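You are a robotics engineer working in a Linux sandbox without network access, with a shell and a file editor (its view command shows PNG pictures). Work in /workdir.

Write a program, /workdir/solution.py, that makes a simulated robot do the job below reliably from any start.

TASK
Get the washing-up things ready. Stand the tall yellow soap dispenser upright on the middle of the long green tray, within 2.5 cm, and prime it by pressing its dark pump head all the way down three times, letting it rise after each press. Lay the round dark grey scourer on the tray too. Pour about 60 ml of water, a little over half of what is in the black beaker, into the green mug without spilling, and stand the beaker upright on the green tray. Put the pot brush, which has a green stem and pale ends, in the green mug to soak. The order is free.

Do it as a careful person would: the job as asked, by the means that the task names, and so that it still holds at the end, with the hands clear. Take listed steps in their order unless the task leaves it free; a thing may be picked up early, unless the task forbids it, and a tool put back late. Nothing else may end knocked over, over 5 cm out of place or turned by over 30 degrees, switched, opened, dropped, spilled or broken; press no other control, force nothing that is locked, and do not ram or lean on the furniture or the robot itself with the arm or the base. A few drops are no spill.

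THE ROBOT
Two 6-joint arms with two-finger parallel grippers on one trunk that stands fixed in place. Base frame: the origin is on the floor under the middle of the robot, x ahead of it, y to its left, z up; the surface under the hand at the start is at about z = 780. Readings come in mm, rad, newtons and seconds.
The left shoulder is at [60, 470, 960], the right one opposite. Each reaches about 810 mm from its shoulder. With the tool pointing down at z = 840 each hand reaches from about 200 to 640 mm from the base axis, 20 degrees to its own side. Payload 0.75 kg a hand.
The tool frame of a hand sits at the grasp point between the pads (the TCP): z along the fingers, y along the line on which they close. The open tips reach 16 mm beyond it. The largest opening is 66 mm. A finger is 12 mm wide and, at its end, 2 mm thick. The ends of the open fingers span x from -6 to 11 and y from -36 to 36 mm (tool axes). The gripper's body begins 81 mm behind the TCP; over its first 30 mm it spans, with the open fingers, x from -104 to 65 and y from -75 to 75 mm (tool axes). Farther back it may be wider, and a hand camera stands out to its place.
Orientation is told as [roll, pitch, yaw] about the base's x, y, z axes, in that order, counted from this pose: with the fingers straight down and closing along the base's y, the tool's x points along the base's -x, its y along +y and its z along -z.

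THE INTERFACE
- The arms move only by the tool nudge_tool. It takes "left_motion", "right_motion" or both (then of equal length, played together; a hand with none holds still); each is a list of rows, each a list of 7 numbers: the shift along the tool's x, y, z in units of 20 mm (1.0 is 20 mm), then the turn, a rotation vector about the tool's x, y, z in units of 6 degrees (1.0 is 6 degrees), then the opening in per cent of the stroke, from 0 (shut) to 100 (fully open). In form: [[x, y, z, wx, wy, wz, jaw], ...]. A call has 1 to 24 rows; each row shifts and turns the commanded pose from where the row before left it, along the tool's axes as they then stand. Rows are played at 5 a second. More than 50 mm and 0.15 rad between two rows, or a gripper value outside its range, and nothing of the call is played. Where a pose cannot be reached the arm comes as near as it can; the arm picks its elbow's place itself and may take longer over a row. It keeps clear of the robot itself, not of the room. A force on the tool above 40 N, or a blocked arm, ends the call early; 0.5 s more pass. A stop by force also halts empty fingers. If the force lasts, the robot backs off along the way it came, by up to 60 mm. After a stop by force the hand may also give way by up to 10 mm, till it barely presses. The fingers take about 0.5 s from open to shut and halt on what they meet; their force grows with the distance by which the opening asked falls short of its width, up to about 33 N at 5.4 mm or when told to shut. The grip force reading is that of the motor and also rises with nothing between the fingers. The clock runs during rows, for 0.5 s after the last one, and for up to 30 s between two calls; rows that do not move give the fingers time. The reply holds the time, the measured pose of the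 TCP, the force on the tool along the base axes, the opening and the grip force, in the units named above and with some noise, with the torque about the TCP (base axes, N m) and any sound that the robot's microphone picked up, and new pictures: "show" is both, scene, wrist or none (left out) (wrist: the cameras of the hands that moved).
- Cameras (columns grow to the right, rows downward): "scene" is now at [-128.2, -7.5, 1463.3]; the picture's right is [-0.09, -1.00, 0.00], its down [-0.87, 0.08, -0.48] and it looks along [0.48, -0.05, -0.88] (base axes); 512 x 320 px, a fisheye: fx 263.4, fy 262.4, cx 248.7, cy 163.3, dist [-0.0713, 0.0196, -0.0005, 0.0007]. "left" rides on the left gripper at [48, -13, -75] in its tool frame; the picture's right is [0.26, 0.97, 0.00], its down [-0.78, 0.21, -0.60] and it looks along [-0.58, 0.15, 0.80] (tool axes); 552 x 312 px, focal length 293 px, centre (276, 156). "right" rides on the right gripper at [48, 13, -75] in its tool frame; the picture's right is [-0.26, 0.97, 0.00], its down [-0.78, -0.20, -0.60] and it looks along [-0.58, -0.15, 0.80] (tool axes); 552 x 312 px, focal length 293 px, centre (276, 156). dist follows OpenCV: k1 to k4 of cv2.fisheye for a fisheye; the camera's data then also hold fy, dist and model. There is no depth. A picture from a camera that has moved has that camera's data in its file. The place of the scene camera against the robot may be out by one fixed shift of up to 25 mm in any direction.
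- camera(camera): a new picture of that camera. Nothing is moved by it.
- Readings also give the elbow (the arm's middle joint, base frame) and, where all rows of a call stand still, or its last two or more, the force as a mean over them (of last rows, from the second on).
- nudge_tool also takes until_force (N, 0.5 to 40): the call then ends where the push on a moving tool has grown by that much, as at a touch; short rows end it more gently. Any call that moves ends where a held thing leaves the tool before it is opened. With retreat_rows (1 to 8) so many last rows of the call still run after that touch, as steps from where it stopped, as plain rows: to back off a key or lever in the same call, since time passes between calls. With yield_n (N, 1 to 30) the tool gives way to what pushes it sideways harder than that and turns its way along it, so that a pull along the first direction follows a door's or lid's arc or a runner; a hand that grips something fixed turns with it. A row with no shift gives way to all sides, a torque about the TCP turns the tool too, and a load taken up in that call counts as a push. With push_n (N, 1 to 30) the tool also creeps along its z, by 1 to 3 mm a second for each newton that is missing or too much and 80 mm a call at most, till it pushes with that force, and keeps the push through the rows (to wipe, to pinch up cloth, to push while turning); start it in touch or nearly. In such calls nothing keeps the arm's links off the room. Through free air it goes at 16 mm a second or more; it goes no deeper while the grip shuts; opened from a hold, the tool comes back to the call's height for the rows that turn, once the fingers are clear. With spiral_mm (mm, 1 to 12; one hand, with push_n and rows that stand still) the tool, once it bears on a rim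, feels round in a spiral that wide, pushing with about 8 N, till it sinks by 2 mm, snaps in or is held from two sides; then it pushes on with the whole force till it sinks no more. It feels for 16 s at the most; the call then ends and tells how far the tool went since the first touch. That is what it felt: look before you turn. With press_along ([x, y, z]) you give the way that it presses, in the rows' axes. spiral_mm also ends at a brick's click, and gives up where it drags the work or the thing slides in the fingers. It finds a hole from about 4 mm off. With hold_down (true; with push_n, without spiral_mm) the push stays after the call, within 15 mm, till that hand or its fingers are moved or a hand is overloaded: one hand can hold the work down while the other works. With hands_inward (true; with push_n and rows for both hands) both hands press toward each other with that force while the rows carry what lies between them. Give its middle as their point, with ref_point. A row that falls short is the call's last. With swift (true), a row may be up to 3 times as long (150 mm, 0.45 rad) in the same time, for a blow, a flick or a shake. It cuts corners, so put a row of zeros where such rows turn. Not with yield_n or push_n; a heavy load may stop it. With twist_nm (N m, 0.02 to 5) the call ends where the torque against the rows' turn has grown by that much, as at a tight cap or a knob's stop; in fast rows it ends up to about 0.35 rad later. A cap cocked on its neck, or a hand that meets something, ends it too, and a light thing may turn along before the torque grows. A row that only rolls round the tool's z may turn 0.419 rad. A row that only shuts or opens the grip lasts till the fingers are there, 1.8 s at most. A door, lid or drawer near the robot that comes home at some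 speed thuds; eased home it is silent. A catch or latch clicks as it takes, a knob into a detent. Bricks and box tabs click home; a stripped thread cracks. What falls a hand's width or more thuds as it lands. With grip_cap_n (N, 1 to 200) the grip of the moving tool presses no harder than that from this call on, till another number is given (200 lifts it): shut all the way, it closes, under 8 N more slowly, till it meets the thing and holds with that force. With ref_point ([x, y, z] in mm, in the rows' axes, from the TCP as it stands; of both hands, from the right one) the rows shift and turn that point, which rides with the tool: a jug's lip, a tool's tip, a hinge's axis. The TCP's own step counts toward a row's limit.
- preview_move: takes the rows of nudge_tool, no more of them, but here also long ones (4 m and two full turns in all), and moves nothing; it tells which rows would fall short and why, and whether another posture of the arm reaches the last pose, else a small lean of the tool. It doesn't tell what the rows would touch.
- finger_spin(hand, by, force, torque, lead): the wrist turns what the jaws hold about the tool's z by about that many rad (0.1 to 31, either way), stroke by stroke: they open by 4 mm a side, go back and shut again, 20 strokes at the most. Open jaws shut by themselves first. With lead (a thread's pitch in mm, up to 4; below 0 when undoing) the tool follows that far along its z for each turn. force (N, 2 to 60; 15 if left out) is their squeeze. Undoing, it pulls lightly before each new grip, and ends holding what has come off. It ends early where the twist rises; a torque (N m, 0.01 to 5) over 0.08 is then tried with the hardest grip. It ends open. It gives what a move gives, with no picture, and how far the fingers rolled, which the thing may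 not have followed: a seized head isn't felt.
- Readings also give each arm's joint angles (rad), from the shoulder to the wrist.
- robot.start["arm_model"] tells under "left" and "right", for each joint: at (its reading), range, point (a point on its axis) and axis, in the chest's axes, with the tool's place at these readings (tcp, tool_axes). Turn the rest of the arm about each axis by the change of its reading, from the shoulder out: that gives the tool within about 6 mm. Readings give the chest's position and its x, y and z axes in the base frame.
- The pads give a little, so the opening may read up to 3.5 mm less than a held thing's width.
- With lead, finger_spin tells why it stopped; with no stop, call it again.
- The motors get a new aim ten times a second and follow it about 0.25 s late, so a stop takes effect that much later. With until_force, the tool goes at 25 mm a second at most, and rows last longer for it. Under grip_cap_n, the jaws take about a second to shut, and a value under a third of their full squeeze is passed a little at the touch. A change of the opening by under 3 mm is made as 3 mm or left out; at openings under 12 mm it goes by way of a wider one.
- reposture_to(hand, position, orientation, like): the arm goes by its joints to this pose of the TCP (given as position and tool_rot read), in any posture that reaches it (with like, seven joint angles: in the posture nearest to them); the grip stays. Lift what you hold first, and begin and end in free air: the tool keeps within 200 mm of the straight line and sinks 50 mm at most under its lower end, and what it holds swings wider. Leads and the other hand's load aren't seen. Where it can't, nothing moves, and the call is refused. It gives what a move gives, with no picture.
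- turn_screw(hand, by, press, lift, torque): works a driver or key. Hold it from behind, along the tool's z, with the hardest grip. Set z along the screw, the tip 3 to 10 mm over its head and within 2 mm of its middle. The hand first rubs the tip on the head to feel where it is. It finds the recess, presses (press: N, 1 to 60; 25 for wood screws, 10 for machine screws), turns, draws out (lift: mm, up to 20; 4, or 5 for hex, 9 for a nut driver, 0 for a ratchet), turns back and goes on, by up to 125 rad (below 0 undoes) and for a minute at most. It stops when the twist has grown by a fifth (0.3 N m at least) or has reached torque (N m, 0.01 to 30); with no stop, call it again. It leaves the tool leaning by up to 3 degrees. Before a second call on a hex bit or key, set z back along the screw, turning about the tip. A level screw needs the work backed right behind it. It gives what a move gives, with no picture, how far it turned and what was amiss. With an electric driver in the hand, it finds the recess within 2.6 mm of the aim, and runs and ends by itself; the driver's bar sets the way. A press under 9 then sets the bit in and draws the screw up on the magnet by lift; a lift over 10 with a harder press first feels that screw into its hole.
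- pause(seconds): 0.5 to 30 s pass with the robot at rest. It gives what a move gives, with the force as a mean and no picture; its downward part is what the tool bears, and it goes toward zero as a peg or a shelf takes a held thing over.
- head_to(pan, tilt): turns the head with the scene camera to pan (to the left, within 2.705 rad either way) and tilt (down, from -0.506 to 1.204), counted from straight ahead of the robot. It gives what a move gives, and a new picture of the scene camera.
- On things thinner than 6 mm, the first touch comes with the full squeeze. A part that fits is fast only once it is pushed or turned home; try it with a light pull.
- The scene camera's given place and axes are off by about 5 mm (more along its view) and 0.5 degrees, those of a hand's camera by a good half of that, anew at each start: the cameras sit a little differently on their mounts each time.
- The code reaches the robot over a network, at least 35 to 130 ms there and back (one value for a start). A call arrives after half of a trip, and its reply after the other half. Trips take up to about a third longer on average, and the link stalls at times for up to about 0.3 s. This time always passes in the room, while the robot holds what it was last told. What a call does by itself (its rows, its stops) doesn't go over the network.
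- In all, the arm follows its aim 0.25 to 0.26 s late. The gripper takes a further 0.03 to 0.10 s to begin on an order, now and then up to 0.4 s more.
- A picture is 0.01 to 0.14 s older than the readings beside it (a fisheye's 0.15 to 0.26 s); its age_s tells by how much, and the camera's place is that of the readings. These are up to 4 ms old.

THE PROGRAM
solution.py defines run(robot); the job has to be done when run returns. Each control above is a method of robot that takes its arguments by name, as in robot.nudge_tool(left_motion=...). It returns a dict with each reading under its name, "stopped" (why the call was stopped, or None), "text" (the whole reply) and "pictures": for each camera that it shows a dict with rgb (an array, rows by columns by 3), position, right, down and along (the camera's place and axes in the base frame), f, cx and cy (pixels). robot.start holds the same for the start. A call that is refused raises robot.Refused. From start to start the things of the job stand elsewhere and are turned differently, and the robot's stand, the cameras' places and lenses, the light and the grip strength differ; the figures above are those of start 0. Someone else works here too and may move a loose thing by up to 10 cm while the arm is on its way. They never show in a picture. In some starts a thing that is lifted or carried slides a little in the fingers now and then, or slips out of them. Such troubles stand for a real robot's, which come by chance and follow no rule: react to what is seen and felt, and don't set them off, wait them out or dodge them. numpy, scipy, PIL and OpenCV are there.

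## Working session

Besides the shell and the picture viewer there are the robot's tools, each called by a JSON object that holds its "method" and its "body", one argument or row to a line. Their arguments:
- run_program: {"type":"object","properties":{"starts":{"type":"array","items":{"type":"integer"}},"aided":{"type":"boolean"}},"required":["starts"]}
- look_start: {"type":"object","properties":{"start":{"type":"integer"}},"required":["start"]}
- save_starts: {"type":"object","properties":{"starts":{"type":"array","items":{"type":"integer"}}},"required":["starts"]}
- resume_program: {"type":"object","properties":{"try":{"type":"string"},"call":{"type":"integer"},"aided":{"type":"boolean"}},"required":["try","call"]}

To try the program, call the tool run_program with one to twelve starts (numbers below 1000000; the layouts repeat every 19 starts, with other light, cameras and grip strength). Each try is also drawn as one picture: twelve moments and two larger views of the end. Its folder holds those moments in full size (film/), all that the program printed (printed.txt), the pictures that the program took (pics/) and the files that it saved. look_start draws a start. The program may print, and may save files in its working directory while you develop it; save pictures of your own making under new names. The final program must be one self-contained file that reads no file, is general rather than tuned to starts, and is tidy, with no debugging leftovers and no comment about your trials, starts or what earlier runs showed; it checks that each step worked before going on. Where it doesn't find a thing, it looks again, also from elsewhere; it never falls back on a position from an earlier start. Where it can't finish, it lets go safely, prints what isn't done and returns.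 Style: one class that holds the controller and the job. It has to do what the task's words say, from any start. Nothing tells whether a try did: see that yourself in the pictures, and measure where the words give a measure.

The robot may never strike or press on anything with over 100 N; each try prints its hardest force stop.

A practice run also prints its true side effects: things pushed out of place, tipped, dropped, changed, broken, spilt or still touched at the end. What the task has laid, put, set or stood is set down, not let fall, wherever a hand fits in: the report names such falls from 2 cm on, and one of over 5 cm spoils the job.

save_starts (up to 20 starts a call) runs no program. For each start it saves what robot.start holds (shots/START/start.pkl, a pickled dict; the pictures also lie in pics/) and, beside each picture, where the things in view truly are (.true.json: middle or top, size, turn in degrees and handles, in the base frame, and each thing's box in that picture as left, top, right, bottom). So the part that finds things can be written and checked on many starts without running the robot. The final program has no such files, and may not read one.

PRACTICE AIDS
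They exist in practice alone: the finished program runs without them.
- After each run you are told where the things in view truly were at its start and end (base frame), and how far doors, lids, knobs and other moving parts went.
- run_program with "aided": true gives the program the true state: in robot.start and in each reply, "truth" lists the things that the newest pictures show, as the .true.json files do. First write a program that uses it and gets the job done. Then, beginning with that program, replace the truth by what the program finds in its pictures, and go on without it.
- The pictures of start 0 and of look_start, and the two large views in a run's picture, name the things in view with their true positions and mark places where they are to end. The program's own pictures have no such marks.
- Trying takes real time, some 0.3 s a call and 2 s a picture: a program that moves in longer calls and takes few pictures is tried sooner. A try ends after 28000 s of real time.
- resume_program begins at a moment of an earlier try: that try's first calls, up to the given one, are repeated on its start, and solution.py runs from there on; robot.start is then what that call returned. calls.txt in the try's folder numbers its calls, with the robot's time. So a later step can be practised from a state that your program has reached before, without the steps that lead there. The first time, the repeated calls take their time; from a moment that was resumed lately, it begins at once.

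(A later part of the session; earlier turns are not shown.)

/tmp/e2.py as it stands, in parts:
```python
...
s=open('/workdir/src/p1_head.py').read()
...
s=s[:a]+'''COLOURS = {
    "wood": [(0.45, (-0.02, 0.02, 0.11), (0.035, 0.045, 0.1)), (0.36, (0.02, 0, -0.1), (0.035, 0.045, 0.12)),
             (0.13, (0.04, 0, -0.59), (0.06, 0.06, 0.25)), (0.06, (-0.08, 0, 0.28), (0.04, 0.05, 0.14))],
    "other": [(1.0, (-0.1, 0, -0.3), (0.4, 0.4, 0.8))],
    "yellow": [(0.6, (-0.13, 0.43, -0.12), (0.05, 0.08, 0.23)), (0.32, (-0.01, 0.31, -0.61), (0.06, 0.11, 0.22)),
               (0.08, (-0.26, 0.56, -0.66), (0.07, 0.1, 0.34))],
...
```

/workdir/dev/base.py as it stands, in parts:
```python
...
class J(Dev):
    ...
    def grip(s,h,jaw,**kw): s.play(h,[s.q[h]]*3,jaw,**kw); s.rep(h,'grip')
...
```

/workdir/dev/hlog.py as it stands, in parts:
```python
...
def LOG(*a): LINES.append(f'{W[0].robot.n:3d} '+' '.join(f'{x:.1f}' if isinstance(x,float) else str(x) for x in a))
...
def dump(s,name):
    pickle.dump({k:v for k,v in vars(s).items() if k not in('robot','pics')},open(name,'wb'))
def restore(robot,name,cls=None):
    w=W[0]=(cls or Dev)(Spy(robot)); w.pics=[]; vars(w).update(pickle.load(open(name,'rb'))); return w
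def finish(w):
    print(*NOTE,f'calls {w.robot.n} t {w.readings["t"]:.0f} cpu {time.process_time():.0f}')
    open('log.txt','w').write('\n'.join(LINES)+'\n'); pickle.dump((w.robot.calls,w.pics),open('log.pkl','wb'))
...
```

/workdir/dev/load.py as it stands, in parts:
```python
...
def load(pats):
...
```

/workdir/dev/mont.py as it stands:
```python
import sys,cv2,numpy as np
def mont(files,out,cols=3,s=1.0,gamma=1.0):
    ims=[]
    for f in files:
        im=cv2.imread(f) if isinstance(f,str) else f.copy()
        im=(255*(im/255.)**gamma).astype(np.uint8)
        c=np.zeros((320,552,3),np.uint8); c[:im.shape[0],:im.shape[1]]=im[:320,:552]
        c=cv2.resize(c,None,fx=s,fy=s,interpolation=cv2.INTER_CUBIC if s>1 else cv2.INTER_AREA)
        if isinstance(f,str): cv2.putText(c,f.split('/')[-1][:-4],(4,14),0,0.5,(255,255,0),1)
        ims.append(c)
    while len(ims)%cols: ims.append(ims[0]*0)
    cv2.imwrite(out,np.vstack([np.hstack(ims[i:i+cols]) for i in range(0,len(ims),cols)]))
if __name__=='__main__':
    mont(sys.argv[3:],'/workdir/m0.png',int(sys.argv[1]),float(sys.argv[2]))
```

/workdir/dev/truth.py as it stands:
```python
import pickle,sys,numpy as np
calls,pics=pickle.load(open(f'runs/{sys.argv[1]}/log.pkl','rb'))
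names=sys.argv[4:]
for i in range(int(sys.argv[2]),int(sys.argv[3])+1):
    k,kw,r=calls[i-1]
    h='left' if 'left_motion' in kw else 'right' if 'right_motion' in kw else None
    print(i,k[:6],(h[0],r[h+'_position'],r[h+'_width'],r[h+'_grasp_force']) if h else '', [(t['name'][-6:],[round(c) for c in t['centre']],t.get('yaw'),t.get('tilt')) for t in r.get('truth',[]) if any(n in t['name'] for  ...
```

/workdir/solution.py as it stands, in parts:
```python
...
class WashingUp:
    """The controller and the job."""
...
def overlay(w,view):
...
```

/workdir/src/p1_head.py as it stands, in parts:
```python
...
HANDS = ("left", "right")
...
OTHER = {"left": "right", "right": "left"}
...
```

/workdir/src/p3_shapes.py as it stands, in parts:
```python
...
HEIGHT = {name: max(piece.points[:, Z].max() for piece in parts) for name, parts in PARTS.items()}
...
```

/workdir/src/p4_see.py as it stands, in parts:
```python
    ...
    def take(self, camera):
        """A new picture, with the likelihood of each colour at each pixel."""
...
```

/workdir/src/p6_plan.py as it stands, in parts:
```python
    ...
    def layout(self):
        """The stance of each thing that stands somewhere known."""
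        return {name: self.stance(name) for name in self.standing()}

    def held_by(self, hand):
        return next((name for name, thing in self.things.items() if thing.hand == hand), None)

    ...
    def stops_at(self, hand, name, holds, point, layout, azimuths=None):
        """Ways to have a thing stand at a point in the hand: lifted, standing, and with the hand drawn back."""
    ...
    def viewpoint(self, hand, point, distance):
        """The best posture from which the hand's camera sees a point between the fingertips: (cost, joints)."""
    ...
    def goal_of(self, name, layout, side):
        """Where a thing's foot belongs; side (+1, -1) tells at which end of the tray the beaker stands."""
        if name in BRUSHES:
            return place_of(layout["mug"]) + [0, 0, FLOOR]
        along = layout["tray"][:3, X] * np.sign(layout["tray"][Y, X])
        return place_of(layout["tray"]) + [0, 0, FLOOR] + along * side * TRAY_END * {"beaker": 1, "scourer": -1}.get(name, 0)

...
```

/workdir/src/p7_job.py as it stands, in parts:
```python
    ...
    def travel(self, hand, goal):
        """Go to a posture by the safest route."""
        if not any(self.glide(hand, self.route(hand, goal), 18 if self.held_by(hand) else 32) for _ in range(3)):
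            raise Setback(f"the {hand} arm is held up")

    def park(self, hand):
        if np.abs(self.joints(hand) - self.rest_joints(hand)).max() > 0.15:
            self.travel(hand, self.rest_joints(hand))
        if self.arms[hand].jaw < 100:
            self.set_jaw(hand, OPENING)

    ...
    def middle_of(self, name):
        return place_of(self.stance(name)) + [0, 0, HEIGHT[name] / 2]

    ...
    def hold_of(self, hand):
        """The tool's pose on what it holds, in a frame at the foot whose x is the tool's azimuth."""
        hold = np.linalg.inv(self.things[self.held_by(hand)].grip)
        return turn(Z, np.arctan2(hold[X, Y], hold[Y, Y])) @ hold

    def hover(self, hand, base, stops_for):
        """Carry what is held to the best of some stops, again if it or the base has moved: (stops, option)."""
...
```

View /workdir/m0.png

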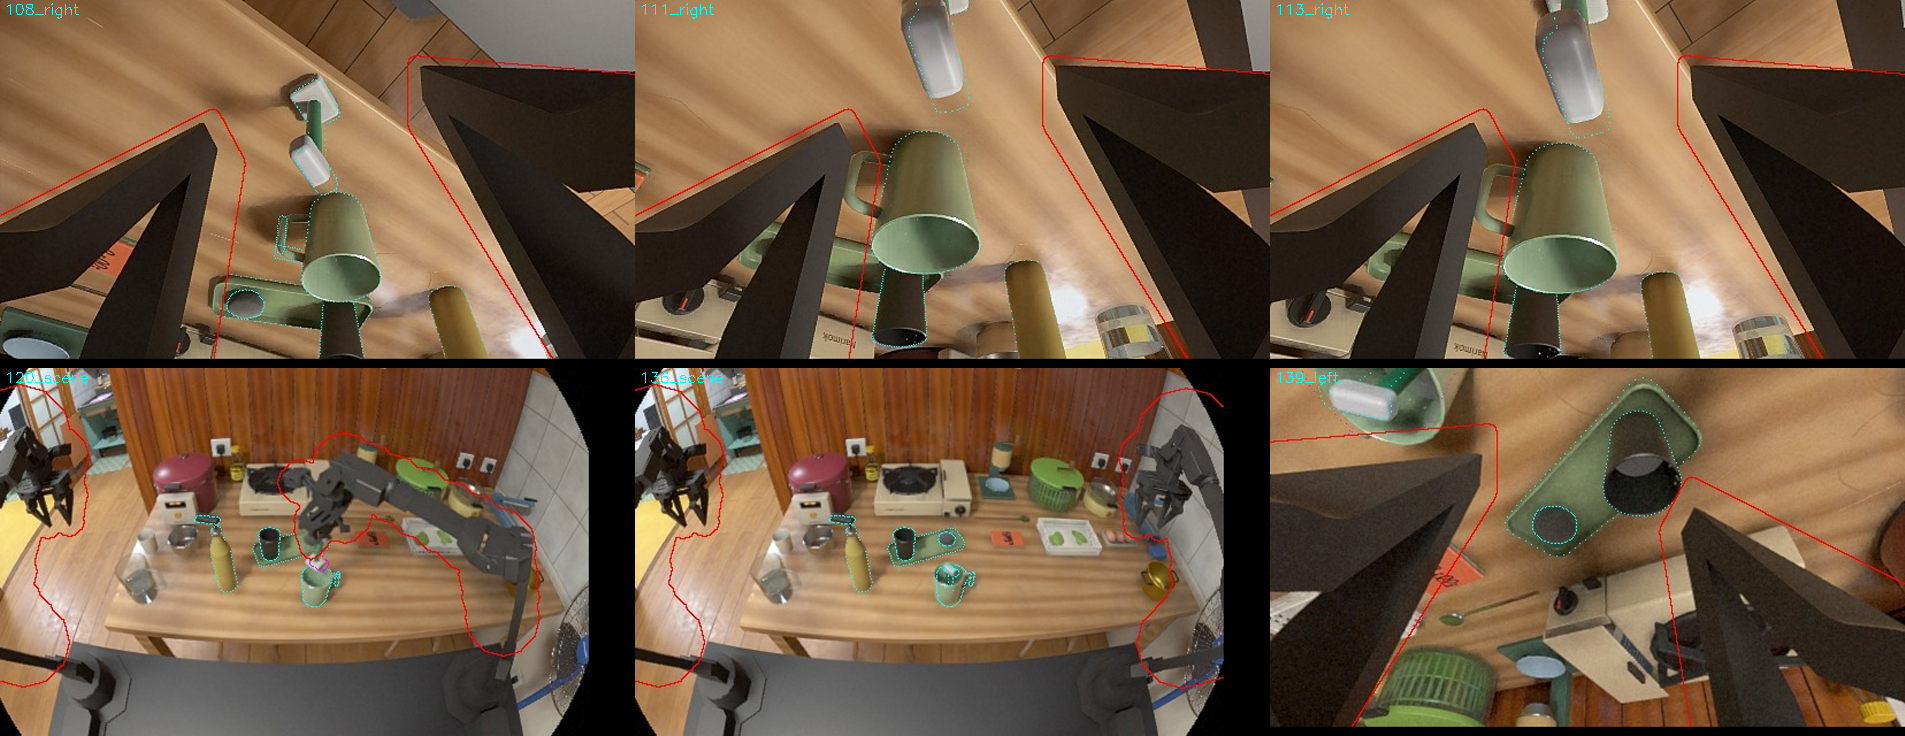

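```bash
cd /workdir; cp -r src dev/src_v4
cat dev/build.sh dev/rewind.py dev/ed.py; ls runs/041_start23/st runs/041_start33/st runs/041_start22/st runs/041_start26/st; sed -n 20,32p runs/041_start23/calls.txt | cut -c1-150; python3 - <<'EOF'
import pickle
calls,pics=pickle.load(open('/workdir/runs/041_start33/log.pkl','rb'))
print(calls[166][2]['text'][:1500]); print(list(calls[166][2]))
EOF
```

```text
#!/bin/bash
# build.sh [harness files...]  -> solution.py
cd /workdir; cat src/p*.py "$@" > solution.py; python -m py_compile solution.py && wc -l solution.py
"""rewind.py RUN method [k]: re-executes a run offline on its logged replies, dumps the state at the k-th entry of method -> runs/RUN/state.pkl"""
import sys,pickle,glob,json,cv2,numpy as np,os
run,meth=sys.argv[1:3]; kth=int(sys.argv[3]) if len(sys.argv)>3 else 1
d='/workdir/runs/'+run; calls,pics=pickle.load(open(d+'/log.pkl','rb')); byn={p[0]:p[2] for p in pics}
G={}; exec(open(d+'/solution.py').read().split('# ---- development')[0],G)
class Fake:
    class Refused(Exception): pass
    n=0; start={}
    def __getattr__(s,k):
        def f(**kw):
            c=calls[s.n]; s.n+=1; assert c[0]==k,(s.n,c[0],k)
            for a in kw:
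                if 'motion' in a: assert np.allclose(kw[a],c[1][a],atol=2e-2),('diverged',s.n,np.abs(np.array(kw[a])-c[1][a]).max())
            if s.n in byn: return byn[s.n]
            rep=dict(c[2])
            if k=='camera':
                cam=kw['camera']; f=f'{d}/pics/{s.n:03d}_{cam}'; p=json.load(open(f+'.json')); p['rgb']=cv2.imread(f+'.png')[...,::-1]; rep['pictures']={cam:p}
            return rep
        return f
class Done(BaseException): pass
rb=Fake(); w=G['WashingUp'](rb); orig=getattr(G['WashingUp'],meth); cnt=[0]
def hook(s,*a):
    cnt[0]+=1
    if cnt[0]==kth:
        s.args=[x for x in a if not callable(x)]; pickle.dump({k:v for k,v in vars(s).items() if k!='robot'},open(d+'/state.pkl','wb')); print(run,'call',rb.n,[x for x in a if isinstance(x,(str,float))]); raise Done
    return orig(s,*a)
setattr(G['WashingUp'],meth,hook)
try: w.run()
except Done: pass
import glob
def sub(old,new,count=1):
    hits=[f for f in sorted(glob.glob('/workdir/src/p*.py')) if old in open(f).read()]
    assert len(hits)==1,(len(hits),old[:70])
    s=open(hits[0]).read(); assert count==0 or s.count(old)==count,(s.count(old),old[:70])
    open(hits[0],'w').write(s.replace(old,new))
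def method(name,new):
    """replace a whole def (method or function) by new text ('' deletes)"""
    import re
    for f in sorted(glob.glob('/workdir/src/p*.py')):
        s=open(f).read(); m=re.search(r'^( *)def %s\(.*?(?=^\1(?:def |# |class )|^[^\s]|\Z)'%name,s[0:],re.S|re.M) if False else None
        L=s.split('\n')
        for i,l in enumerate(L):
            if re.match(r' *def %s\('%name,l) and len(l)-len(l.lstrip()) in (0,4):
                ind=len(l)-len(l.lstrip()); j=i+1
                while j<len(L) and (not L[j].strip() or len(L[j])-len(L[j].lstrip())>ind): j+=1
                k=j
                while not L[k-1].strip(): k-=1
                new=new.strip('\n')
                L[i:(k if new else j)]=new.split('\n') if new else []
                open(f,'w').write('\n'.join(L)); return
    raise KeyError(name)
runs/041_start22/st:
111_take_stock.pkl
116_pick_up.pkl
126_put_down.pkl
12_take_stock.pkl
144_take_stock.pkl
151_pick_up.pkl
162_pour.pkl
170_put_down.pkl
189_take_stock.pkl
197_pick_up.pkl
19_pick_up.pkl
206_put_down.pkl
226_take_stock.pkl
270_take_stock.pkl
30_pour.pkl
31_put_down.pkl
46_take_stock.pkl
51_pick_up.pkl
60_put_down.pkl
80_take_stock.pkl
85_pick_up.pkl
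94_put_down.pkl

runs/041_start23/st:
102_pick_up.pkl
112_pour.pkl
122_put_down.pkl
12_take_stock.pkl
140_take_stock.pkl
166_pick_up.pkl
176_put_down.pkl
17_pick_up.pkl
196_take_stock.pkl
201_pick_up.pkl
211_put_down.pkl
235_take_stock.pkl
27_put_down.pkl
48_take_stock.pkl
71_pick_up.pkl
77_take_stock.pkl

runs/041_start26/st:
103_put_down.pkl
122_take_stock.pkl
12_take_stock.pkl
130_pick_up.pkl
139_put_down.pkl
159_take_stock.pkl
164_pick_up.pkl
175_put_down.pkl
17_pick_up.pkl
193_take_stock.pkl
198_pick_up.pkl
209_put_down.pkl
227_take_stock.pkl
269_take_stock.pkl
26_put_down.pkl
47_take_stock.pkl
54_pick_up.pkl
66_pour.pkl
75_take_stock.pkl
82_pick_up.pkl
91_pour.pkl

runs/041_start33/st:
100_take_stock.pkl
108_pick_up.pkl
117_put_down.pkl
12_take_stock.pkl
135_take_stock.pkl
141_pick_up.pkl
152_put_down.pkl
158_put_down.pkl
161_put_down.pkl
164_put_down.pkl
167_put_down.pkl
17_pick_up.pkl
196_take_stock.pkl
202_pick_up.pkl
212_put_down.pkl
231_take_stock.pkl
236_pick_up.pkl
246_put_down.pkl
27_put_down.pkl
285_take_stock.pkl
290_pick_up.pkl
299_put_down.pkl
324_take_stock.pkl
366_take_stock.pkl
47_take_stock.pkl
55_pick_up.pkl
68_pour.pkl
79_put_down.pkl
20 36.8 s camera
21 37.2 s camera
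22 39.4 s nudge_tool
23 39.5 s camera
24 41.9 s nudge_tool
25 43.5 s nudge_tool
26 45.2 s nudge_tool
27 45.3 s camera
28 49.0 s nudge_tool
29 51.5 s nudge_tool
30 54.3 s nudge_tool
31 54.3 s camera
32 56.0 s nudge_tool
t: 290.1
left_position: [544.3, -76.7, 1018.5]
left_tool_rot: [-2.02, -1.529, 1.511]
left_force: [-4.5, 5.4, -1.3]
left_torque: [-0.09, -0.22, 0.24]
left_width: 20.9
left_grasp_force: 33.4
left_joint angles: [0.967, 0.841, 0.0, 1.072, -2.19, 0.576, 2.306]
left_elbow: [209.1, 253.0, 1116.0]
right_position: [286.2, -472.0, 1181.1]
right_tool_rot: [0.012, 0.014, -0.045]
right_force: [-0.5, 0.8, 0.4]
right_torque: [0.0, -0.01, 0.01]
right_width: 66.1
right_grasp_force: 0.0
right_joint angles: [-0.021, -0.349, 0.0, 1.513, 0.014, 1.991, 0.03]
right_elbow: [12.9, -469.0, 1261.9]
left joints allow a turn about the tool's z of: [5.236, -0.698]
chest position: [0.3, 0.0, 959.9]
chest axes: [[1.0, 0.0, -0.0001], [0.0, 1.0, 0.0], [0.0001, 0.0, 1.0]]
head pan, tilt: [-0.002, 0.819]
stops so far: 12, the hardest at 40 N
stopped in row 16 (left hand): the force on the tool passed its limit at 40 N (the readings are from after the stop); the commanded pose is now the measured one
['stopped', 'text', 't', 'left_position', 'left_tool_rot', 'left_force', 'left_torque', 'left_width', 'left_grasp_force', 'left_joint angles', 'left_elbow', 'right_position', 'right_tool_rot', 'right_force', 'right_torque', 'right_width', 'right_grasp_force', 'right_joint angles', 'right_elbow', "left joints allow a turn about the tool's z of", 'chest position', 'chest axes', 'head pan, tilt', 'stops so far', 'stopped in row 16 (left hand)', 'truth']
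```

```bash
cd /workdir; cat > dev/hheld.py <<'EOF'

# pictures of held things from all cameras
import json,copy
def shots(w,hand,tag,out):
    name=w.held_by(hand)
    def keep(cam):
        v=w.take(cam); out.append((tag,hand,name,cam,w.robot.last,pickle.loads(pickle.dumps({k:v for k,v in vars(w).items() if k not in('robot','pics','clear','blocked','room','cells')})),copy.deepcopy(w.robot.truth)))
    keep(hand); keep('scene')
    o=OTHER[hand]; cost,j=w.viewpoint(o,w.middle_of(name)-[0,0,HEIGHT[name]/4],380); LOG('viewcost',cost); w.travel(o,j); keep(o); w.park(o)
def run(robot):
    cfg=json.load(open('/workdir/dev/held.json')); w=restore(robot,cfg['state']); out=[]
    w.watch_grip=lambda *a:None
    try:
        hand=[h for h in HANDS if w.held_by(h)][0]; name=w.held_by(hand)
        if cfg.get('grip'): w.things[name].grip=pickle.load(open(cfg['grip'],'rb'))
        shots(w,hand,'lift',out)
        if cfg.get('hover'):
            goal=lambda:w.goal_of(name,w.layout(),cfg.get('side',1))
            w.hover(hand,'mug' if name=='brush' else 'tray',lambda:w.stops_at(hand,name,w.hold_of(hand)[None],goal(),w.layout()))
            shots(w,hand,'hover',out)
    except Exception: print(traceback.format_exc()[-700:])
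    pickle.dump(out,open('held.pkl','wb')); finish(w)
EOF
python3 - <<'EOF'
import pickle,sys
sys.argv=['x','041_start23','watch_grip']
exec(open('/workdir/dev/rewind.py').read())
pickle.dump(w.things['dispenser'].grip,open('/workdir/runs/041_start23/grip.pkl','wb'))
EOF
echo '{"state":"/workdir/runs/041_start23/st/27_put_down.pkl","grip":"/workdir/runs/041_start23/grip.pkl","hover":1}' > dev/held.json; dev/build.sh dev/hlog.py dev/hheld.py
```

```text
041_start23 call 27 ['dispenser']
1709 solution.py
```

{"method": "resume_program", "body": {
  "try": "041_start23",
  "call": 27,
  "aided": true
}}

```text
start 23: the program ran to its end; ended at 45 s after 1 calls; force stops 0; side effects: soap pump is still touched; soap pump head is still touched; picture: runs/042_start23/film.png
truly, at the start (base frame, mm): soap dispenser middle [534.0, 330.0, 887.0], turned -63.0 degrees; sponge tray middle [635.0, 58.0, 788.0], turned 76.0 degrees; soap pump middle [518.0, 322.0, 1024.0], slid to -0.0 (shut 0.0, open 14.0); steel scourer middle [533.0, -248.0, 793.0], turned -135.0 degrees; beaker middle [376.0, 106.0, 823.0], turned -91.0 degrees; tea mug middle [449.0, -15.0, 828.0], turned -159.0 degrees; pot brush middle [459.0, -135.0, 839.0], turned 164.0 degrees; floor fan vanes middle [12.0, -736.0, 990.0], turned to 0.0 degrees (shut 0.0, open 180.0)
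truly, at the end (base frame, mm): soap dispenser middle [525.0, 325.0, 900.0], turned -63.0 degrees; sponge tray middle [635.0, 58.0, 788.0], turned 76.0 degrees; soap pump middle [523.0, 325.0, 1038.0], slid to -0.0 (shut 0.0, open 14.0); steel scourer middle [533.0, -248.0, 793.0], turned -135.0 degrees; beaker middle [376.0, 106.0, 823.0], turned -91.0 degrees; tea mug middle [449.0, -15.0, 828.0], turned -159.0 degrees; pot brush middle [459.0, -135.0, 839.0], turned 164.0 degrees; steel rice bowl middle [595.0, 435.0, 808.0], turned -90.0 degrees; water jug middle [400.0, 510.0, 845.0], turned -90.0 degrees; rice measure middle [590.0, 570.0, 815.0], turned -90.0 degrees; rice cooker lid middle [839.0, 480.0, 955.0], turned to -0.0 degrees (shut 0.0, open 100.0); rice cooker middle [835.0, 480.0, 857.0], turned -90.0 degrees; floor fan vanes middle [12.0, -736.0, 990.0], turned to 0.0 degrees (shut 0.0, open 180.0); table stove middle [880.0, 97.0, 837.0], turned -90.0 degrees
truly, parts that move: soap pump slides from 0 (shut) to 14 (open) mm: -0 at the start, -0 to -0 on the way, -0 at the end; floor fan vanes turns from 0 (shut) to 180 (open) degrees: 0 at the start, 0 to 0 on the way, 0 at the end; table stove knob turns from 0 (shut) to 150 (open) degrees: 0 at the start, 0 to 0 on the way, 0 at the end; rice cooker cook key slides from 0 (shut) to 2 (open) mm: -0 at the start, -0 to -0 on the way, -0 at the end; cartridge cover turns from 0 (shut) to 115 (open) degrees: -0 at the start, -0 to -0 on the way, -0 at the end; rice cooker lid turns from 0 (shut) to 100 (open) degrees: -0 at the start, -0 to -0 on the way, -0 at the end
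 call last):
  File "solution.py", line 1703, in run
    shots(w,hand,'lift',out)
    ~~~~~^^^^^^^^^^^^^^^^^^^
  File "solution.py", line 1695, in shots
    keep(hand); keep('scene')
    ~~~~^^^^^^
  File "solution.py", line 1694, in keep
    v=w.take(cam); out.append((tag,hand,name,cam,w.robot.last,pickle.loads(pickle.dumps({k:v for k,v in vars(w).items() if k not in('robot','pics','clear','blocked','room','cells')})),copy.deepcopy(w.robot.truth)))
                                                                           ~~~~~~~~~~~~^^^^^^^^^^^^^^^^^^^^^^^^^^^^^^^^^^^^^^^^^^^^^^^^^^^^^^^^^^^^^^^^^^^^^^^^^^^^^^^^^^^^^^^^^^^^^^^
AttributeError: Can't get local object 'run.<locals>.<lambda>'

calls 1 t 45 cpu 1
```

```bash
cd /workdir; echo '{"state":"/workdir/runs/041_start33/st/117_put_down.pkl","hover":1}' > dev/held.json
```

```text
(no output)
```

{"method": "resume_program", "body": {
  "try": "041_start33",
  "call": 117,
  "aided": true
}}

```text
start 33: the program ran to its end; ended at 181 s after 1 calls; force stops 0; side effects: pot brush is still touched; picture: runs/043_start33/film.png
truly, at the start (base frame, mm): soap dispenser middle [445.0, 168.0, 887.0], turned 162.0 degrees; sponge tray middle [594.0, -17.0, 788.0], turned -69.0 degrees; soap pump middle [451.0, 184.0, 1024.0], slid to -0.0 (shut 0.0, open 14.0); steel scourer middle [477.0, -363.0, 793.0], turned 121.0 degrees; beaker middle [377.0, 61.0, 823.0], turned -41.0 degrees; tea mug middle [406.0, -93.0, 828.0], turned -71.0 degrees; pot brush middle [295.0, -188.0, 839.0], turned 65.0 degrees; water jug middle [400.0, 409.0, 845.0], turned -90.0 degrees
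truly, at the end (base frame, mm): soap dispenser middle [445.0, 168.0, 887.0], turned 162.0 degrees; sponge tray middle [594.0, -17.0, 788.0], turned -69.0 degrees; soap pump middle [451.0, 184.0, 1024.0], slid to -0.0 (shut 0.0, open 14.0); steel scourer middle [621.0, -82.0, 797.0], turned 117.0 degrees; beaker middle [562.0, 49.0, 827.0], turned 16.0 degrees; tea mug middle [406.0, -93.0, 828.0], turned -71.0 degrees; pot brush middle [295.0, -183.0, 869.0], turned 66.0 degrees; water jug middle [400.0, 409.0, 845.0], turned -90.0 degrees; chilli pouch middle [630.0, -290.0, 790.0], turned 0.0 degrees
truly, parts that move: soap pump slides from 0 (shut) to 14 (open) mm: -0 at the start, -0 to -0 on the way, -0 at the end; table stove knob turns from 0 (shut) to 150 (open) degrees: 0 at the start, 0 to 0 on the way, 0 at the end; cartridge lock lever slides from 0 (shut) to 28 (open) mm: 27.7 at the start, 27.7 to 27.7 on the way, 27.7 at the end; cartridge cover turns from 0 (shut) to 115 (open) degrees: -0 at the start, -0 to -0 on the way, -0 at the end; rice cooker cook key slides from 0 (shut) to 2 (open) mm: -0 at the start, -0 to -0 on the way, -0 at the end
 call last):
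  File "solution.py", line 1703, in run
    shots(w,hand,'lift',out)
    ~~~~~^^^^^^^^^^^^^^^^^^^
  File "solution.py", line 1695, in shots
    keep(hand); keep('scene')
    ~~~~^^^^^^
  File "solution.py", line 1694, in keep
    v=w.take(cam); out.append((tag,hand,name,cam,w.robot.last,pickle.loads(pickle.dumps({k:v for k,v in vars(w).items() if k not in('robot','pics','clear','blocked','room','cells')})),copy.deepcopy(w.robot.truth)))
                                                                           ~~~~~~~~~~~~^^^^^^^^^^^^^^^^^^^^^^^^^^^^^^^^^^^^^^^^^^^^^^^^^^^^^^^^^^^^^^^^^^^^^^^^^^^^^^^^^^^^^^^^^^^^^^^
AttributeError: Can't get local object 'run.<locals>.<lambda>'

calls 1 t 181 cpu 1
```

```bash
cd /workdir; echo '{"state":"/workdir/runs/041_start22/st/31_put_down.pkl"}' > dev/held.json
```

```text
(no output)
```

{"method": "resume_program", "body": {
  "try": "041_start22",
  "call": 31,
  "aided": true
}}

```text
start 22: the program ran to its end; ended at 50 s after 1 calls; force stops 0; side effects: cup black is still touched; picture: runs/044_start22/film.png
truly, at the start (base frame, mm): soap dispenser middle [565.0, 284.0, 887.0], turned 19.0 degrees; sponge tray middle [630.0, 60.0, 788.0], turned 79.0 degrees; soap pump middle [571.0, 268.0, 1024.0], slid to -0.0 (shut 0.0, open 14.0); steel scourer middle [490.0, -185.0, 793.0], turned -165.0 degrees; beaker middle [348.0, 230.0, 823.0], turned -21.0 degrees; tea mug middle [334.0, 21.0, 828.0], turned 146.0 degrees; pot brush middle [304.0, -181.0, 839.0], turned -110.0 degrees; floor fan vanes middle [12.0, -686.0, 990.0], turned to 0.0 degrees (shut 0.0, open 180.0); small pot middle [400.0, -700.0, 818.0], turned -90.0 degrees
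truly, at the end (base frame, mm): soap dispenser middle [565.0, 284.0, 887.0], turned 19.0 degrees; sponge tray middle [630.0, 60.0, 788.0], turned 79.0 degrees; soap pump middle [571.0, 268.0, 1024.0], slid to -0.0 (shut 0.0, open 14.0); steel scourer middle [490.0, -185.0, 793.0], turned -165.0 degrees; beaker middle [265.0, 204.0, 836.0], turned -29.0 degrees; tea mug middle [334.0, 21.0, 828.0], turned 146.0 degrees; pot brush middle [304.0, -181.0, 839.0], turned -110.0 degrees; water jug middle [400.0, 560.0, 845.0], turned -90.0 degrees; floor fan vanes middle [12.0, -686.0, 990.0], turned to 0.0 degrees (shut 0.0, open 180.0); steel rice bowl middle [595.0, 485.0, 808.0], turned -90.0 degrees; small pot middle [400.0, -700.0, 818.0], turned -90.0 degrees
truly, parts that move: soap pump slides from 0 (shut) to 14 (open) mm: -0 at the start, -0 to -0 on the way, -0 at the end; floor fan vanes turns from 0 (shut) to 180 (open) degrees: 0 at the start, 0 to 0 on the way, 0 at the end; cartridge lock lever slides from 0 (shut) to 28 (open) mm: 27.7 at the start, 27.7 to 27.7 on the way, 27.7 at the end; table stove knob turns from 0 (shut) to 150 (open) degrees: 0 at the start, 0 to 0 on the way, 0 at the end
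 call last):
  File "solution.py", line 1703, in run
    shots(w,hand,'lift',out)
    ~~~~~^^^^^^^^^^^^^^^^^^^
  File "solution.py", line 1695, in shots
    keep(hand); keep('scene')
    ~~~~^^^^^^
  File "solution.py", line 1694, in keep
    v=w.take(cam); out.append((tag,hand,name,cam,w.robot.last,pickle.loads(pickle.dumps({k:v for k,v in vars(w).items() if k not in('robot','pics','clear','blocked','room','cells')})),copy.deepcopy(w.robot.truth)))
                                                                           ~~~~~~~~~~~~^^^^^^^^^^^^^^^^^^^^^^^^^^^^^^^^^^^^^^^^^^^^^^^^^^^^^^^^^^^^^^^^^^^^^^^^^^^^^^^^^^^^^^^^^^^^^^^
AttributeError: Can't get local object 'run.<locals>.<lambda>'

calls 1 t 50 cpu 1
```

```bash
cd /workdir; echo '{"state":"/workdir/runs/041_start26/st/26_put_down.pkl","hover":1}' > dev/held.json
```

```text
(no output)
```

{"method": "resume_program", "body": {
  "try": "041_start26",
  "call": 26,
  "aided": true
}}

```text
start 26: the program ran to its end; ended at 42 s after 1 calls; force stops 0; side effects: scourer is still touched; picture: runs/045_start26/film.png
truly, at the start (base frame, mm): soap dispenser middle [364.0, 129.0, 887.0], turned 9.0 degrees; sponge tray middle [588.0, -122.0, 788.0], turned -80.0 degrees; soap pump middle [367.0, 112.0, 1024.0], slid to -0.0 (shut 0.0, open 14.0); steel scourer middle [391.0, -460.0, 793.0], turned -166.0 degrees; beaker middle [358.0, -63.0, 823.0], turned -65.0 degrees; tea mug middle [315.0, -167.0, 828.0], turned 166.0 degrees; pot brush middle [321.0, -351.0, 839.0], turned -102.0 degrees; water jug middle [350.0, 310.0, 845.0], turned -90.0 degrees
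truly, at the end (base frame, mm): soap dispenser middle [364.0, 129.0, 887.0], turned 9.0 degrees; sponge tray middle [588.0, -122.0, 788.0], turned -80.0 degrees; soap pump middle [367.0, 112.0, 1024.0], slid to -0.0 (shut 0.0, open 14.0); steel scourer middle [394.0, -458.0, 830.0], turned -166.0 degrees; beaker middle [358.0, -63.0, 823.0], turned -65.0 degrees; tea mug middle [315.0, -167.0, 828.0], turned 166.0 degrees; pot brush middle [321.0, -351.0, 839.0], turned -102.0 degrees; chilli pouch middle [580.0, -390.0, 790.0], turned 0.0 degrees; kelp pouch middle [580.0, -390.0, 783.0], turned 0.0 degrees; basket middle [590.0, -635.0, 800.0], turned -90.0 degrees; lettuce leaf middle [591.0, -685.0, 787.0], turned -10.0 degrees; long spoon middle [695.0, -398.0, 783.0], turned -90.0 degrees; table stove knob middle [686.0, -235.0, 822.0], turned to 0.0 degrees (shut 0.0, open 150.0); water jug middle [350.0, 310.0, 845.0], turned -90.0 degrees; cartridge lock lever middle [683.0, -189.0, 806.0], slid to 27.7 (shut 0.0, open 28.0)
truly, parts that move: soap pump slides from 0 (shut) to 14 (open) mm: -0 at the start, -0 to -0 on the way, -0 at the end; rice cooker cook key slides from 0 (shut) to 2 (open) mm: -0 at the start, -0 to -0 on the way, -0 at the end; table stove knob turns from 0 (shut) to 150 (open) degrees: 0 at the start, 0 to 0 on the way, 0 at the end; cartridge lock lever slides from 0 (shut) to 28 (open) mm: 27.7 at the start, 27.7 to 27.7 on the way, 27.7 at the end; cartridge cover turns from 0 (shut) to 115 (open) degrees: -0 at the start, -0 to -0 on the way, -0 at the end
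 call last):
  File "solution.py", line 1703, in run
    shots(w,hand,'lift',out)
    ~~~~~^^^^^^^^^^^^^^^^^^^
  File "solution.py", line 1695, in shots
    keep(hand); keep('scene')
    ~~~~^^^^^^
  File "solution.py", line 1694, in keep
    v=w.take(cam); out.append((tag,hand,name,cam,w.robot.last,pickle.loads(pickle.dumps({k:v for k,v in vars(w).items() if k not in('robot','pics','clear','blocked','room','cells')})),copy.deepcopy(w.robot.truth)))
                                                                           ~~~~~~~~~~~~^^^^^^^^^^^^^^^^^^^^^^^^^^^^^^^^^^^^^^^^^^^^^^^^^^^^^^^^^^^^^^^^^^^^^^^^^^^^^^^^^^^^^^^^^^^^^^^
AttributeError: Can't get local object 'run.<locals>.<lambda>'

calls 1 t 42 cpu 1
```

```bash
cd /workdir; sed -i "s/    w.watch_grip=lambda \*a:None/    Dev.watch_grip=lambda *a:None/" dev/hheld.py; echo '{"state":"/workdir/runs/041_start23/st/27_put_down.pkl","grip":"/workdir/runs/041_start23/grip.pkl","hover":1}' > dev/held.json; dev/build.sh dev/hlog.py dev/hheld.py; grep -n "watch_grip=lambda" solution.py
```

```text
1709 solution.py
1699:    Dev.watch_grip=lambda *a:None
```

{"method": "resume_program", "body": {
  "try": "041_start23",
  "call": 27,
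  "aided": true
}}

```text
start 23: the program ran to its end; ended at 69 s after 13 calls; force stops 0; side effects: soap pump is still touched; soap pump head is still touched; soap pump does not stay where it was left; picture: runs/046_start23/film.png
truly, at the start (base frame, mm): soap dispenser middle [534.0, 330.0, 887.0], turned -63.0 degrees; sponge tray middle [635.0, 58.0, 788.0], turned 76.0 degrees; soap pump middle [518.0, 322.0, 1024.0], slid to -0.0 (shut 0.0, open 14.0); steel scourer middle [533.0, -248.0, 793.0], turned -135.0 degrees; beaker middle [376.0, 106.0, 823.0], turned -91.0 degrees; tea mug middle [449.0, -15.0, 828.0], turned -159.0 degrees; pot brush middle [459.0, -135.0, 839.0], turned 164.0 degrees; floor fan vanes middle [12.0, -736.0, 990.0], turned to 0.0 degrees (shut 0.0, open 180.0)
truly, at the end (base frame, mm): soap dispenser middle [624.0, 55.0, 912.0], turned -94.0 degrees; sponge tray middle [635.0, 58.0, 788.0], turned 76.0 degrees; soap pump middle [621.0, 54.0, 1050.0], slid to -0.0 (shut 0.0, open 14.0); steel scourer middle [533.0, -248.0, 793.0], turned -135.0 degrees; beaker middle [376.0, 106.0, 823.0], turned -91.0 degrees; tea mug middle [449.0, -15.0, 828.0], turned -159.0 degrees; pot brush middle [459.0, -135.0, 839.0], turned 164.0 degrees; table stove knob middle [736.0, -35.0, 822.0], turned to 0.0 degrees (shut 0.0, open 150.0); cartridge cover middle [880.0, -27.0, 870.0], turned to -0.0 degrees (shut 0.0, open 115.0); table stove middle [880.0, 97.0, 837.0], turned -90.0 degrees; chilli pouch middle [630.0, -190.0, 790.0], turned 0.0 degrees; long spoon middle [745.0, -198.0, 783.0], turned -90.0 degrees; floor fan vanes middle [12.0, -736.0, 990.0], turned to 0.0 degrees (shut 0.0, open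 180.0); sesame mill crank middle [940.0, -255.0, 1017.0], turned to -0.0 degrees (shut 0.0, open 360.0); sesame mill middle [945.0, -210.0, 883.0], turned -90.0 degrees; steel rice bowl middle [595.0, 435.0, 808.0], turned -90.0 degrees
truly, parts that move: soap pump slides from 0 (shut) to 14 (open) mm: -0 at the start, -0 to -0 on the way, -0 at the end; floor fan vanes turns from 0 (shut) to 180 (open) degrees: 0 at the start, 0 to 0 on the way, 0 at the end; rice cooker lid turns from 0 (shut) to 100 (open) degrees: -0 at the start, -0 to -0 on the way, -0 at the end; cartridge lock lever slides from 0 (shut) to 28 (open) mm: 27.7 at the start, 27.7 to 27.7 on the way, 27.7 at the end; table stove knob turns from 0 (shut) to 150 (open) degrees: 0 at the start, 0 to 0 on the way, 0 at the end; cartridge cover turns from 0 (shut) to 115 (open) degrees: -0 at the start, -0 to -0 on the way, -0 at the end; sesame mill crank turns from 0 (shut) to 360 (open) degrees: -0 at the start, -0 to -0 on the way, -0 at the end
calls 13 t 69 cpu 3
```

```bash
cd /workdir; echo '{"state":"/workdir/runs/041_start33/st/117_put_down.pkl","hover":1}' > dev/held.json
```

```text
(no output)
```

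{"method": "resume_program", "body": {
  "try": "041_start33",
  "call": 117,
  "aided": true
}}

```text
start 33: the program ran to its end; ended at 205 s after 13 calls; force stops 0; side effects: pot brush is still touched; pot brush does not stay where it was left; picture: runs/047_start33/film.png
truly, at the start (base frame, mm): soap dispenser middle [445.0, 168.0, 887.0], turned 162.0 degrees; sponge tray middle [594.0, -17.0, 788.0], turned -69.0 degrees; soap pump middle [451.0, 184.0, 1024.0], slid to -0.0 (shut 0.0, open 14.0); steel scourer middle [477.0, -363.0, 793.0], turned 121.0 degrees; beaker middle [377.0, 61.0, 823.0], turned -41.0 degrees; tea mug middle [406.0, -93.0, 828.0], turned -71.0 degrees; pot brush middle [295.0, -188.0, 839.0], turned 65.0 degrees; water jug middle [400.0, 409.0, 845.0], turned -90.0 degrees
truly, at the end (base frame, mm): soap dispenser middle [445.0, 168.0, 887.0], turned 162.0 degrees; sponge tray middle [594.0, -17.0, 788.0], turned -69.0 degrees; soap pump middle [451.0, 184.0, 1024.0], slid to -0.0 (shut 0.0, open 14.0); steel scourer middle [621.0, -82.0, 797.0], turned 117.0 degrees; beaker middle [562.0, 49.0, 827.0], turned 16.0 degrees; tea mug middle [406.0, -93.0, 828.0], turned -71.0 degrees; pot brush middle [403.0, -76.0, 970.0], turned 50.0 degrees; water jug middle [400.0, 409.0, 845.0], turned -90.0 degrees; chilli pouch middle [630.0, -290.0, 790.0], turned 0.0 degrees; kelp pouch middle [630.0, -290.0, 783.0], turned 0.0 degrees; table stove knob middle [736.0, -135.0, 822.0], turned to 0.0 degrees (shut 0.0, open 150.0); cartridge lock lever middle [733.0, -89.0, 806.0], slid to 27.7 (shut 0.0, open 28.0)
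truly, parts that move: soap pump slides from 0 (shut) to 14 (open) mm: -0 at the start, -0 to -0 on the way, -0 at the end; table stove knob turns from 0 (shut) to 150 (open) degrees: 0 at the start, 0 to 0 on the way, 0 at the end; cartridge lock lever slides from 0 (shut) to 28 (open) mm: 27.7 at the start, 27.7 to 27.7 on the way, 27.7 at the end
calls 13 t 205 cpu 2
```

```bash
cd /workdir; echo '{"state":"/workdir/runs/041_start22/st/31_put_down.pkl"}' > dev/held.json
```

```text
(no output)
```

{"method": "resume_program", "body": {
  "try": "041_start22",
  "call": 31,
  "aided": true
}}

```text
start 22: the program ran to its end; ended at 57 s after 6 calls; force stops 0; side effects: cup black is still touched; picture: runs/048_start22/film.png
truly, at the start (base frame, mm): soap dispenser middle [565.0, 284.0, 887.0], turned 19.0 degrees; sponge tray middle [630.0, 60.0, 788.0], turned 79.0 degrees; soap pump middle [571.0, 268.0, 1024.0], slid to -0.0 (shut 0.0, open 14.0); steel scourer middle [490.0, -185.0, 793.0], turned -165.0 degrees; beaker middle [348.0, 230.0, 823.0], turned -21.0 degrees; tea mug middle [334.0, 21.0, 828.0], turned 146.0 degrees; pot brush middle [304.0, -181.0, 839.0], turned -110.0 degrees; floor fan vanes middle [12.0, -686.0, 990.0], turned to 0.0 degrees (shut 0.0, open 180.0); small pot middle [400.0, -700.0, 818.0], turned -90.0 degrees
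truly, at the end (base frame, mm): soap dispenser middle [565.0, 284.0, 887.0], turned 19.0 degrees; sponge tray middle [630.0, 60.0, 788.0], turned 79.0 degrees; soap pump middle [571.0, 268.0, 1024.0], slid to -0.0 (shut 0.0, open 14.0); steel scourer middle [490.0, -185.0, 793.0], turned -165.0 degrees; beaker middle [266.0, 204.0, 835.0], turned -28.0 degrees; tea mug middle [334.0, 21.0, 828.0], turned 146.0 degrees; pot brush middle [304.0, -181.0, 839.0], turned -110.0 degrees; water jug middle [400.0, 560.0, 845.0], turned -90.0 degrees; steel rice bowl middle [595.0, 485.0, 808.0], turned -90.0 degrees
truly, parts that move: soap pump slides from 0 (shut) to 14 (open) mm: -0 at the start, -0 to -0 on the way, -0 at the end; floor fan vanes turns from 0 (shut) to 180 (open) degrees: 0 at the start, 0 to 0 on the way, 0 at the end
Traceback (most recent call last):
  File "solution.py", line 1703, in run
    shots(w,hand,'lift',out)
    ~~~~~^^^^^^^^^^^^^^^^^^^
  File "solution.py", line 1696, in shots
    o=OTHER[hand]; cost,j=w.viewpoint(o,w.middle_of(name)-[0,0,HEIGHT[name]/4],380); LOG('viewcost',cost); w.travel(o,j); keep(o); w.park(o)
                                                                                                           ~~~~~~~~^^^^^
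  File "solution.py", line 1247, in travel
    raise Setback(f"the {hand} arm is held up")
<run_path>.Setback: the right arm is held up

stop@4:None stop@5:None stop@6:None calls 6 t 57 cpu 1
```

```bash
cd /workdir; echo '{"state":"/workdir/runs/041_start22/st/94_put_down.pkl"}' > dev/held.json
```

```text
(no output)
```

{"method": "resume_program", "body": {
  "try": "041_start22",
  "call": 94,
  "aided": true
}}

```text
start 22: the program ran to its end; ended at 153 s after 5 calls; force stops 0; side effects: soap pump is still touched; picture: runs/049_start22/film.png
truly, at the start (base frame, mm): soap dispenser middle [565.0, 284.0, 887.0], turned 19.0 degrees; sponge tray middle [630.0, 60.0, 788.0], turned 79.0 degrees; soap pump middle [571.0, 268.0, 1024.0], slid to -0.0 (shut 0.0, open 14.0); steel scourer middle [490.0, -185.0, 793.0], turned -165.0 degrees; beaker middle [348.0, 230.0, 823.0], turned -21.0 degrees; tea mug middle [334.0, 21.0, 828.0], turned 146.0 degrees; pot brush middle [304.0, -181.0, 839.0], turned -110.0 degrees; floor fan vanes middle [12.0, -686.0, 990.0], turned to 0.0 degrees (shut 0.0, open 180.0); small pot middle [400.0, -700.0, 818.0], turned -90.0 degrees
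truly, at the end (base frame, mm): soap dispenser middle [565.0, 282.0, 920.0], turned 18.0 degrees; sponge tray middle [630.0, 60.0, 788.0], turned 79.0 degrees; soap pump middle [570.0, 265.0, 1057.0], slid to -0.0 (shut 0.0, open 14.0); steel scourer middle [613.0, -9.0, 797.0], turned 178.0 degrees; beaker middle [316.0, 205.0, 823.0], turned -56.0 degrees; tea mug middle [334.0, 21.0, 828.0], turned 146.0 degrees; pot brush middle [304.0, -181.0, 839.0], turned -110.0 degrees; steel rice bowl middle [595.0, 485.0, 808.0], turned -90.0 degrees; table stove knob middle [736.0, 15.0, 822.0], turned to 0.0 degrees (shut 0.0, open 150.0); rice cooker lid middle [839.0, 530.0, 955.0], turned to -0.0 degrees (shut 0.0, open 100.0); water jug middle [400.0, 560.0, 845.0], turned -90.0 degrees; table stove middle [880.0, 147.0, 837.0], turned -90.0 degrees; rice measure middle [590.0, 620.0, 815.0], turned -90.0 degrees; rice cooker middle [835.0, 530.0, 857.0], turned -90.0 degrees; floor fan vanes middle [12.0, -686.0, 990.0], turned to 0.0 degrees (shut 0.0, open 180.0); cartridge cover middle [880.0, 23.0, 870.0], turned to -0.0 degrees (shut 0.0, open 115.0)
truly, parts that move: soap pump slides from 0 (shut) to 14 (open) mm: -0 at the start, -0 to -0 on the way, -0 at the end; floor fan vanes turns from 0 (shut) to 180 (open) degrees: 0 at the start, 0 to 0 on the way, 0 at the end; table stove knob turns from 0 (shut) to 150 (open) degrees: 0 at the start, 0 to 0 on the way, 0 at the end; cartridge cover turns from 0 (shut) to 115 (open) degrees: -0 at the start, -0 to -0 on the way, -0 at the end; rice cooker lid turns from 0 (shut) to 100 (open) degrees: -0 at the start, -0 to -0 on the way, -0 at the end; cartridge lock lever slides from 0 (shut) to 28 (open) mm: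 27.7 at the start, 27.7 to 27.7 on the way, 27.7 at the end
calls 5 t 154 cpu 1
```

```bash
cd /workdir; cat runs/048_start22/log.txt | cut -c1-200; cat > dev/hshow.py <<'EOF'
import pickle,sys,glob,os
exec(open('/workdir/solution.py').read())
class Fake:
    start={}; Refused=Exception
    def camera(s,camera): return s.rep
def load(runs):
    for r in runs:
        for tag,hand,name,cam,rep,st,truth in pickle.load(open(f'/workdir/runs/{r}/held.pkl','rb')):
            rb=Fake(); rb.rep=rep; w=WashingUp(rb); vars(w).update(st)
            yield r,tag,hand,name,cam,w,w.take(cam),truth
if __name__=='__main__':
    os.makedirs('/tmp/h',exist_ok=True)
    for f in glob.glob('/tmp/h/*'): os.remove(f)
    for i,(r,tag,hand,name,cam,w,v,truth) in enumerate(load(sys.argv[1:])):
        cv2.imwrite(f'/tmp/h/{i:02d}_{r[:3]}_{tag}_{cam}.jpg',overlay(w,v),[1,92])
EOF
export OMP_NUM_THREADS=1; python3 dev/hshow.py 046_start23 047_start33 048_start22 049_start22; python3 dev/mont.py 3 1.1 /tmp/h/*.jpg
```

```text
  2 viewcost 9.2
  4   STOP None ['right hand out of reach, approached as far as the arm can']
  4  glide r 1 at [  -3.  -56. 1165.] miss [121.3   7.6   7.6] q [109.  12.  57. -23. 105.  64.] w 65.9
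  5   STOP None ['right hand out of reach, approached as far as the arm can']
  5  glide r 1 at [  -4.  -56. 1165.] miss [120.4   8.1   7.6] q [109.  12.  57. -23. 105.  64.] w 65.9
  6   STOP None ['right hand out of reach, approached as far as the arm can']
  6  glide r 1 at [  -4.  -55. 1165.] miss [120.3   8.3   7.6] q [109.  12.  57. -23. 105.  64.] w 65.9Traceback (most recent call last):
  File "/workdir/dev/hshow.py", line 15, in <module>
    cv2.imwrite(f'/tmp/h/{i:02d}_{r[:3]}_{tag}_{cam}.jpg',overlay(w,v),[1,92])
                                                          ~~~~~~~^^^^^
  File "<string>", line 1632, in overlay
AttributeError: 'types.SimpleNamespace' object has no attribute 'seen'
[ WARN:0@0.009] global loadsave.cpp:275 findDecoder imread_('/tmp/h/*.jpg'): can't open/read file: check file path/integrity
Traceback (most recent call last):
  File "/workdir/dev/mont.py", line 14, in <module>
    mont(sys.argv[3:],'/workdir/m0.png',int(sys.argv[1]),float(sys.argv[2]))
    ~~~~^^^^^^^^^^^^^^^^^^^^^^^^^^^^^^^^^^^^^^^^^^^^^^^^^^^^^^^^^^^^^^^^^^^^
  File "/workdir/dev/mont.py", line 6, in mont
    im=(255*(im/255.)**gamma).astype(np.uint8)
             ~~^~~~~
TypeError: unsupported operand type(s) for /: 'NoneType' and 'float'
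```

View /workdir/m0.png

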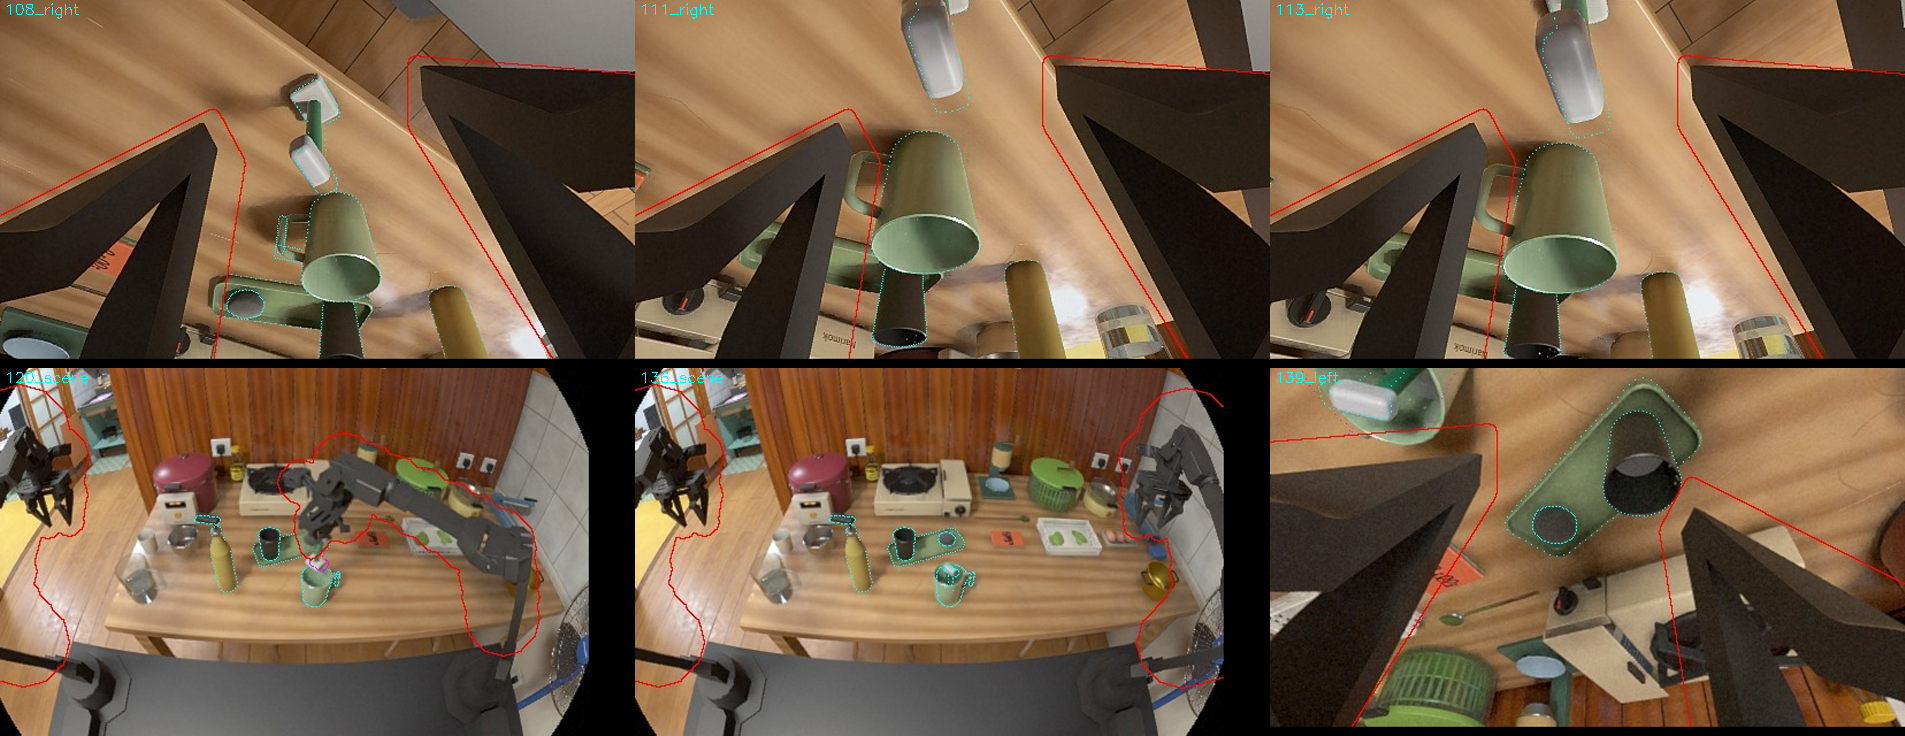

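```bash
cd /workdir; sed -i "s/            yield r,tag,hand,name,cam,w,w.take(cam),truth/            v=w.take(cam); v.seen=[name]; yield r,tag,hand,name,cam,w,v,truth/" dev/hshow.py; export OMP_NUM_THREADS=1; python3 dev/hshow.py 046_start23 047_start33 048_start22 049_start22 && python3 dev/mont.py 3 1.1 /tmp/h/*.jpg; ls /tmp/h | wc -l
```

```text
17
```

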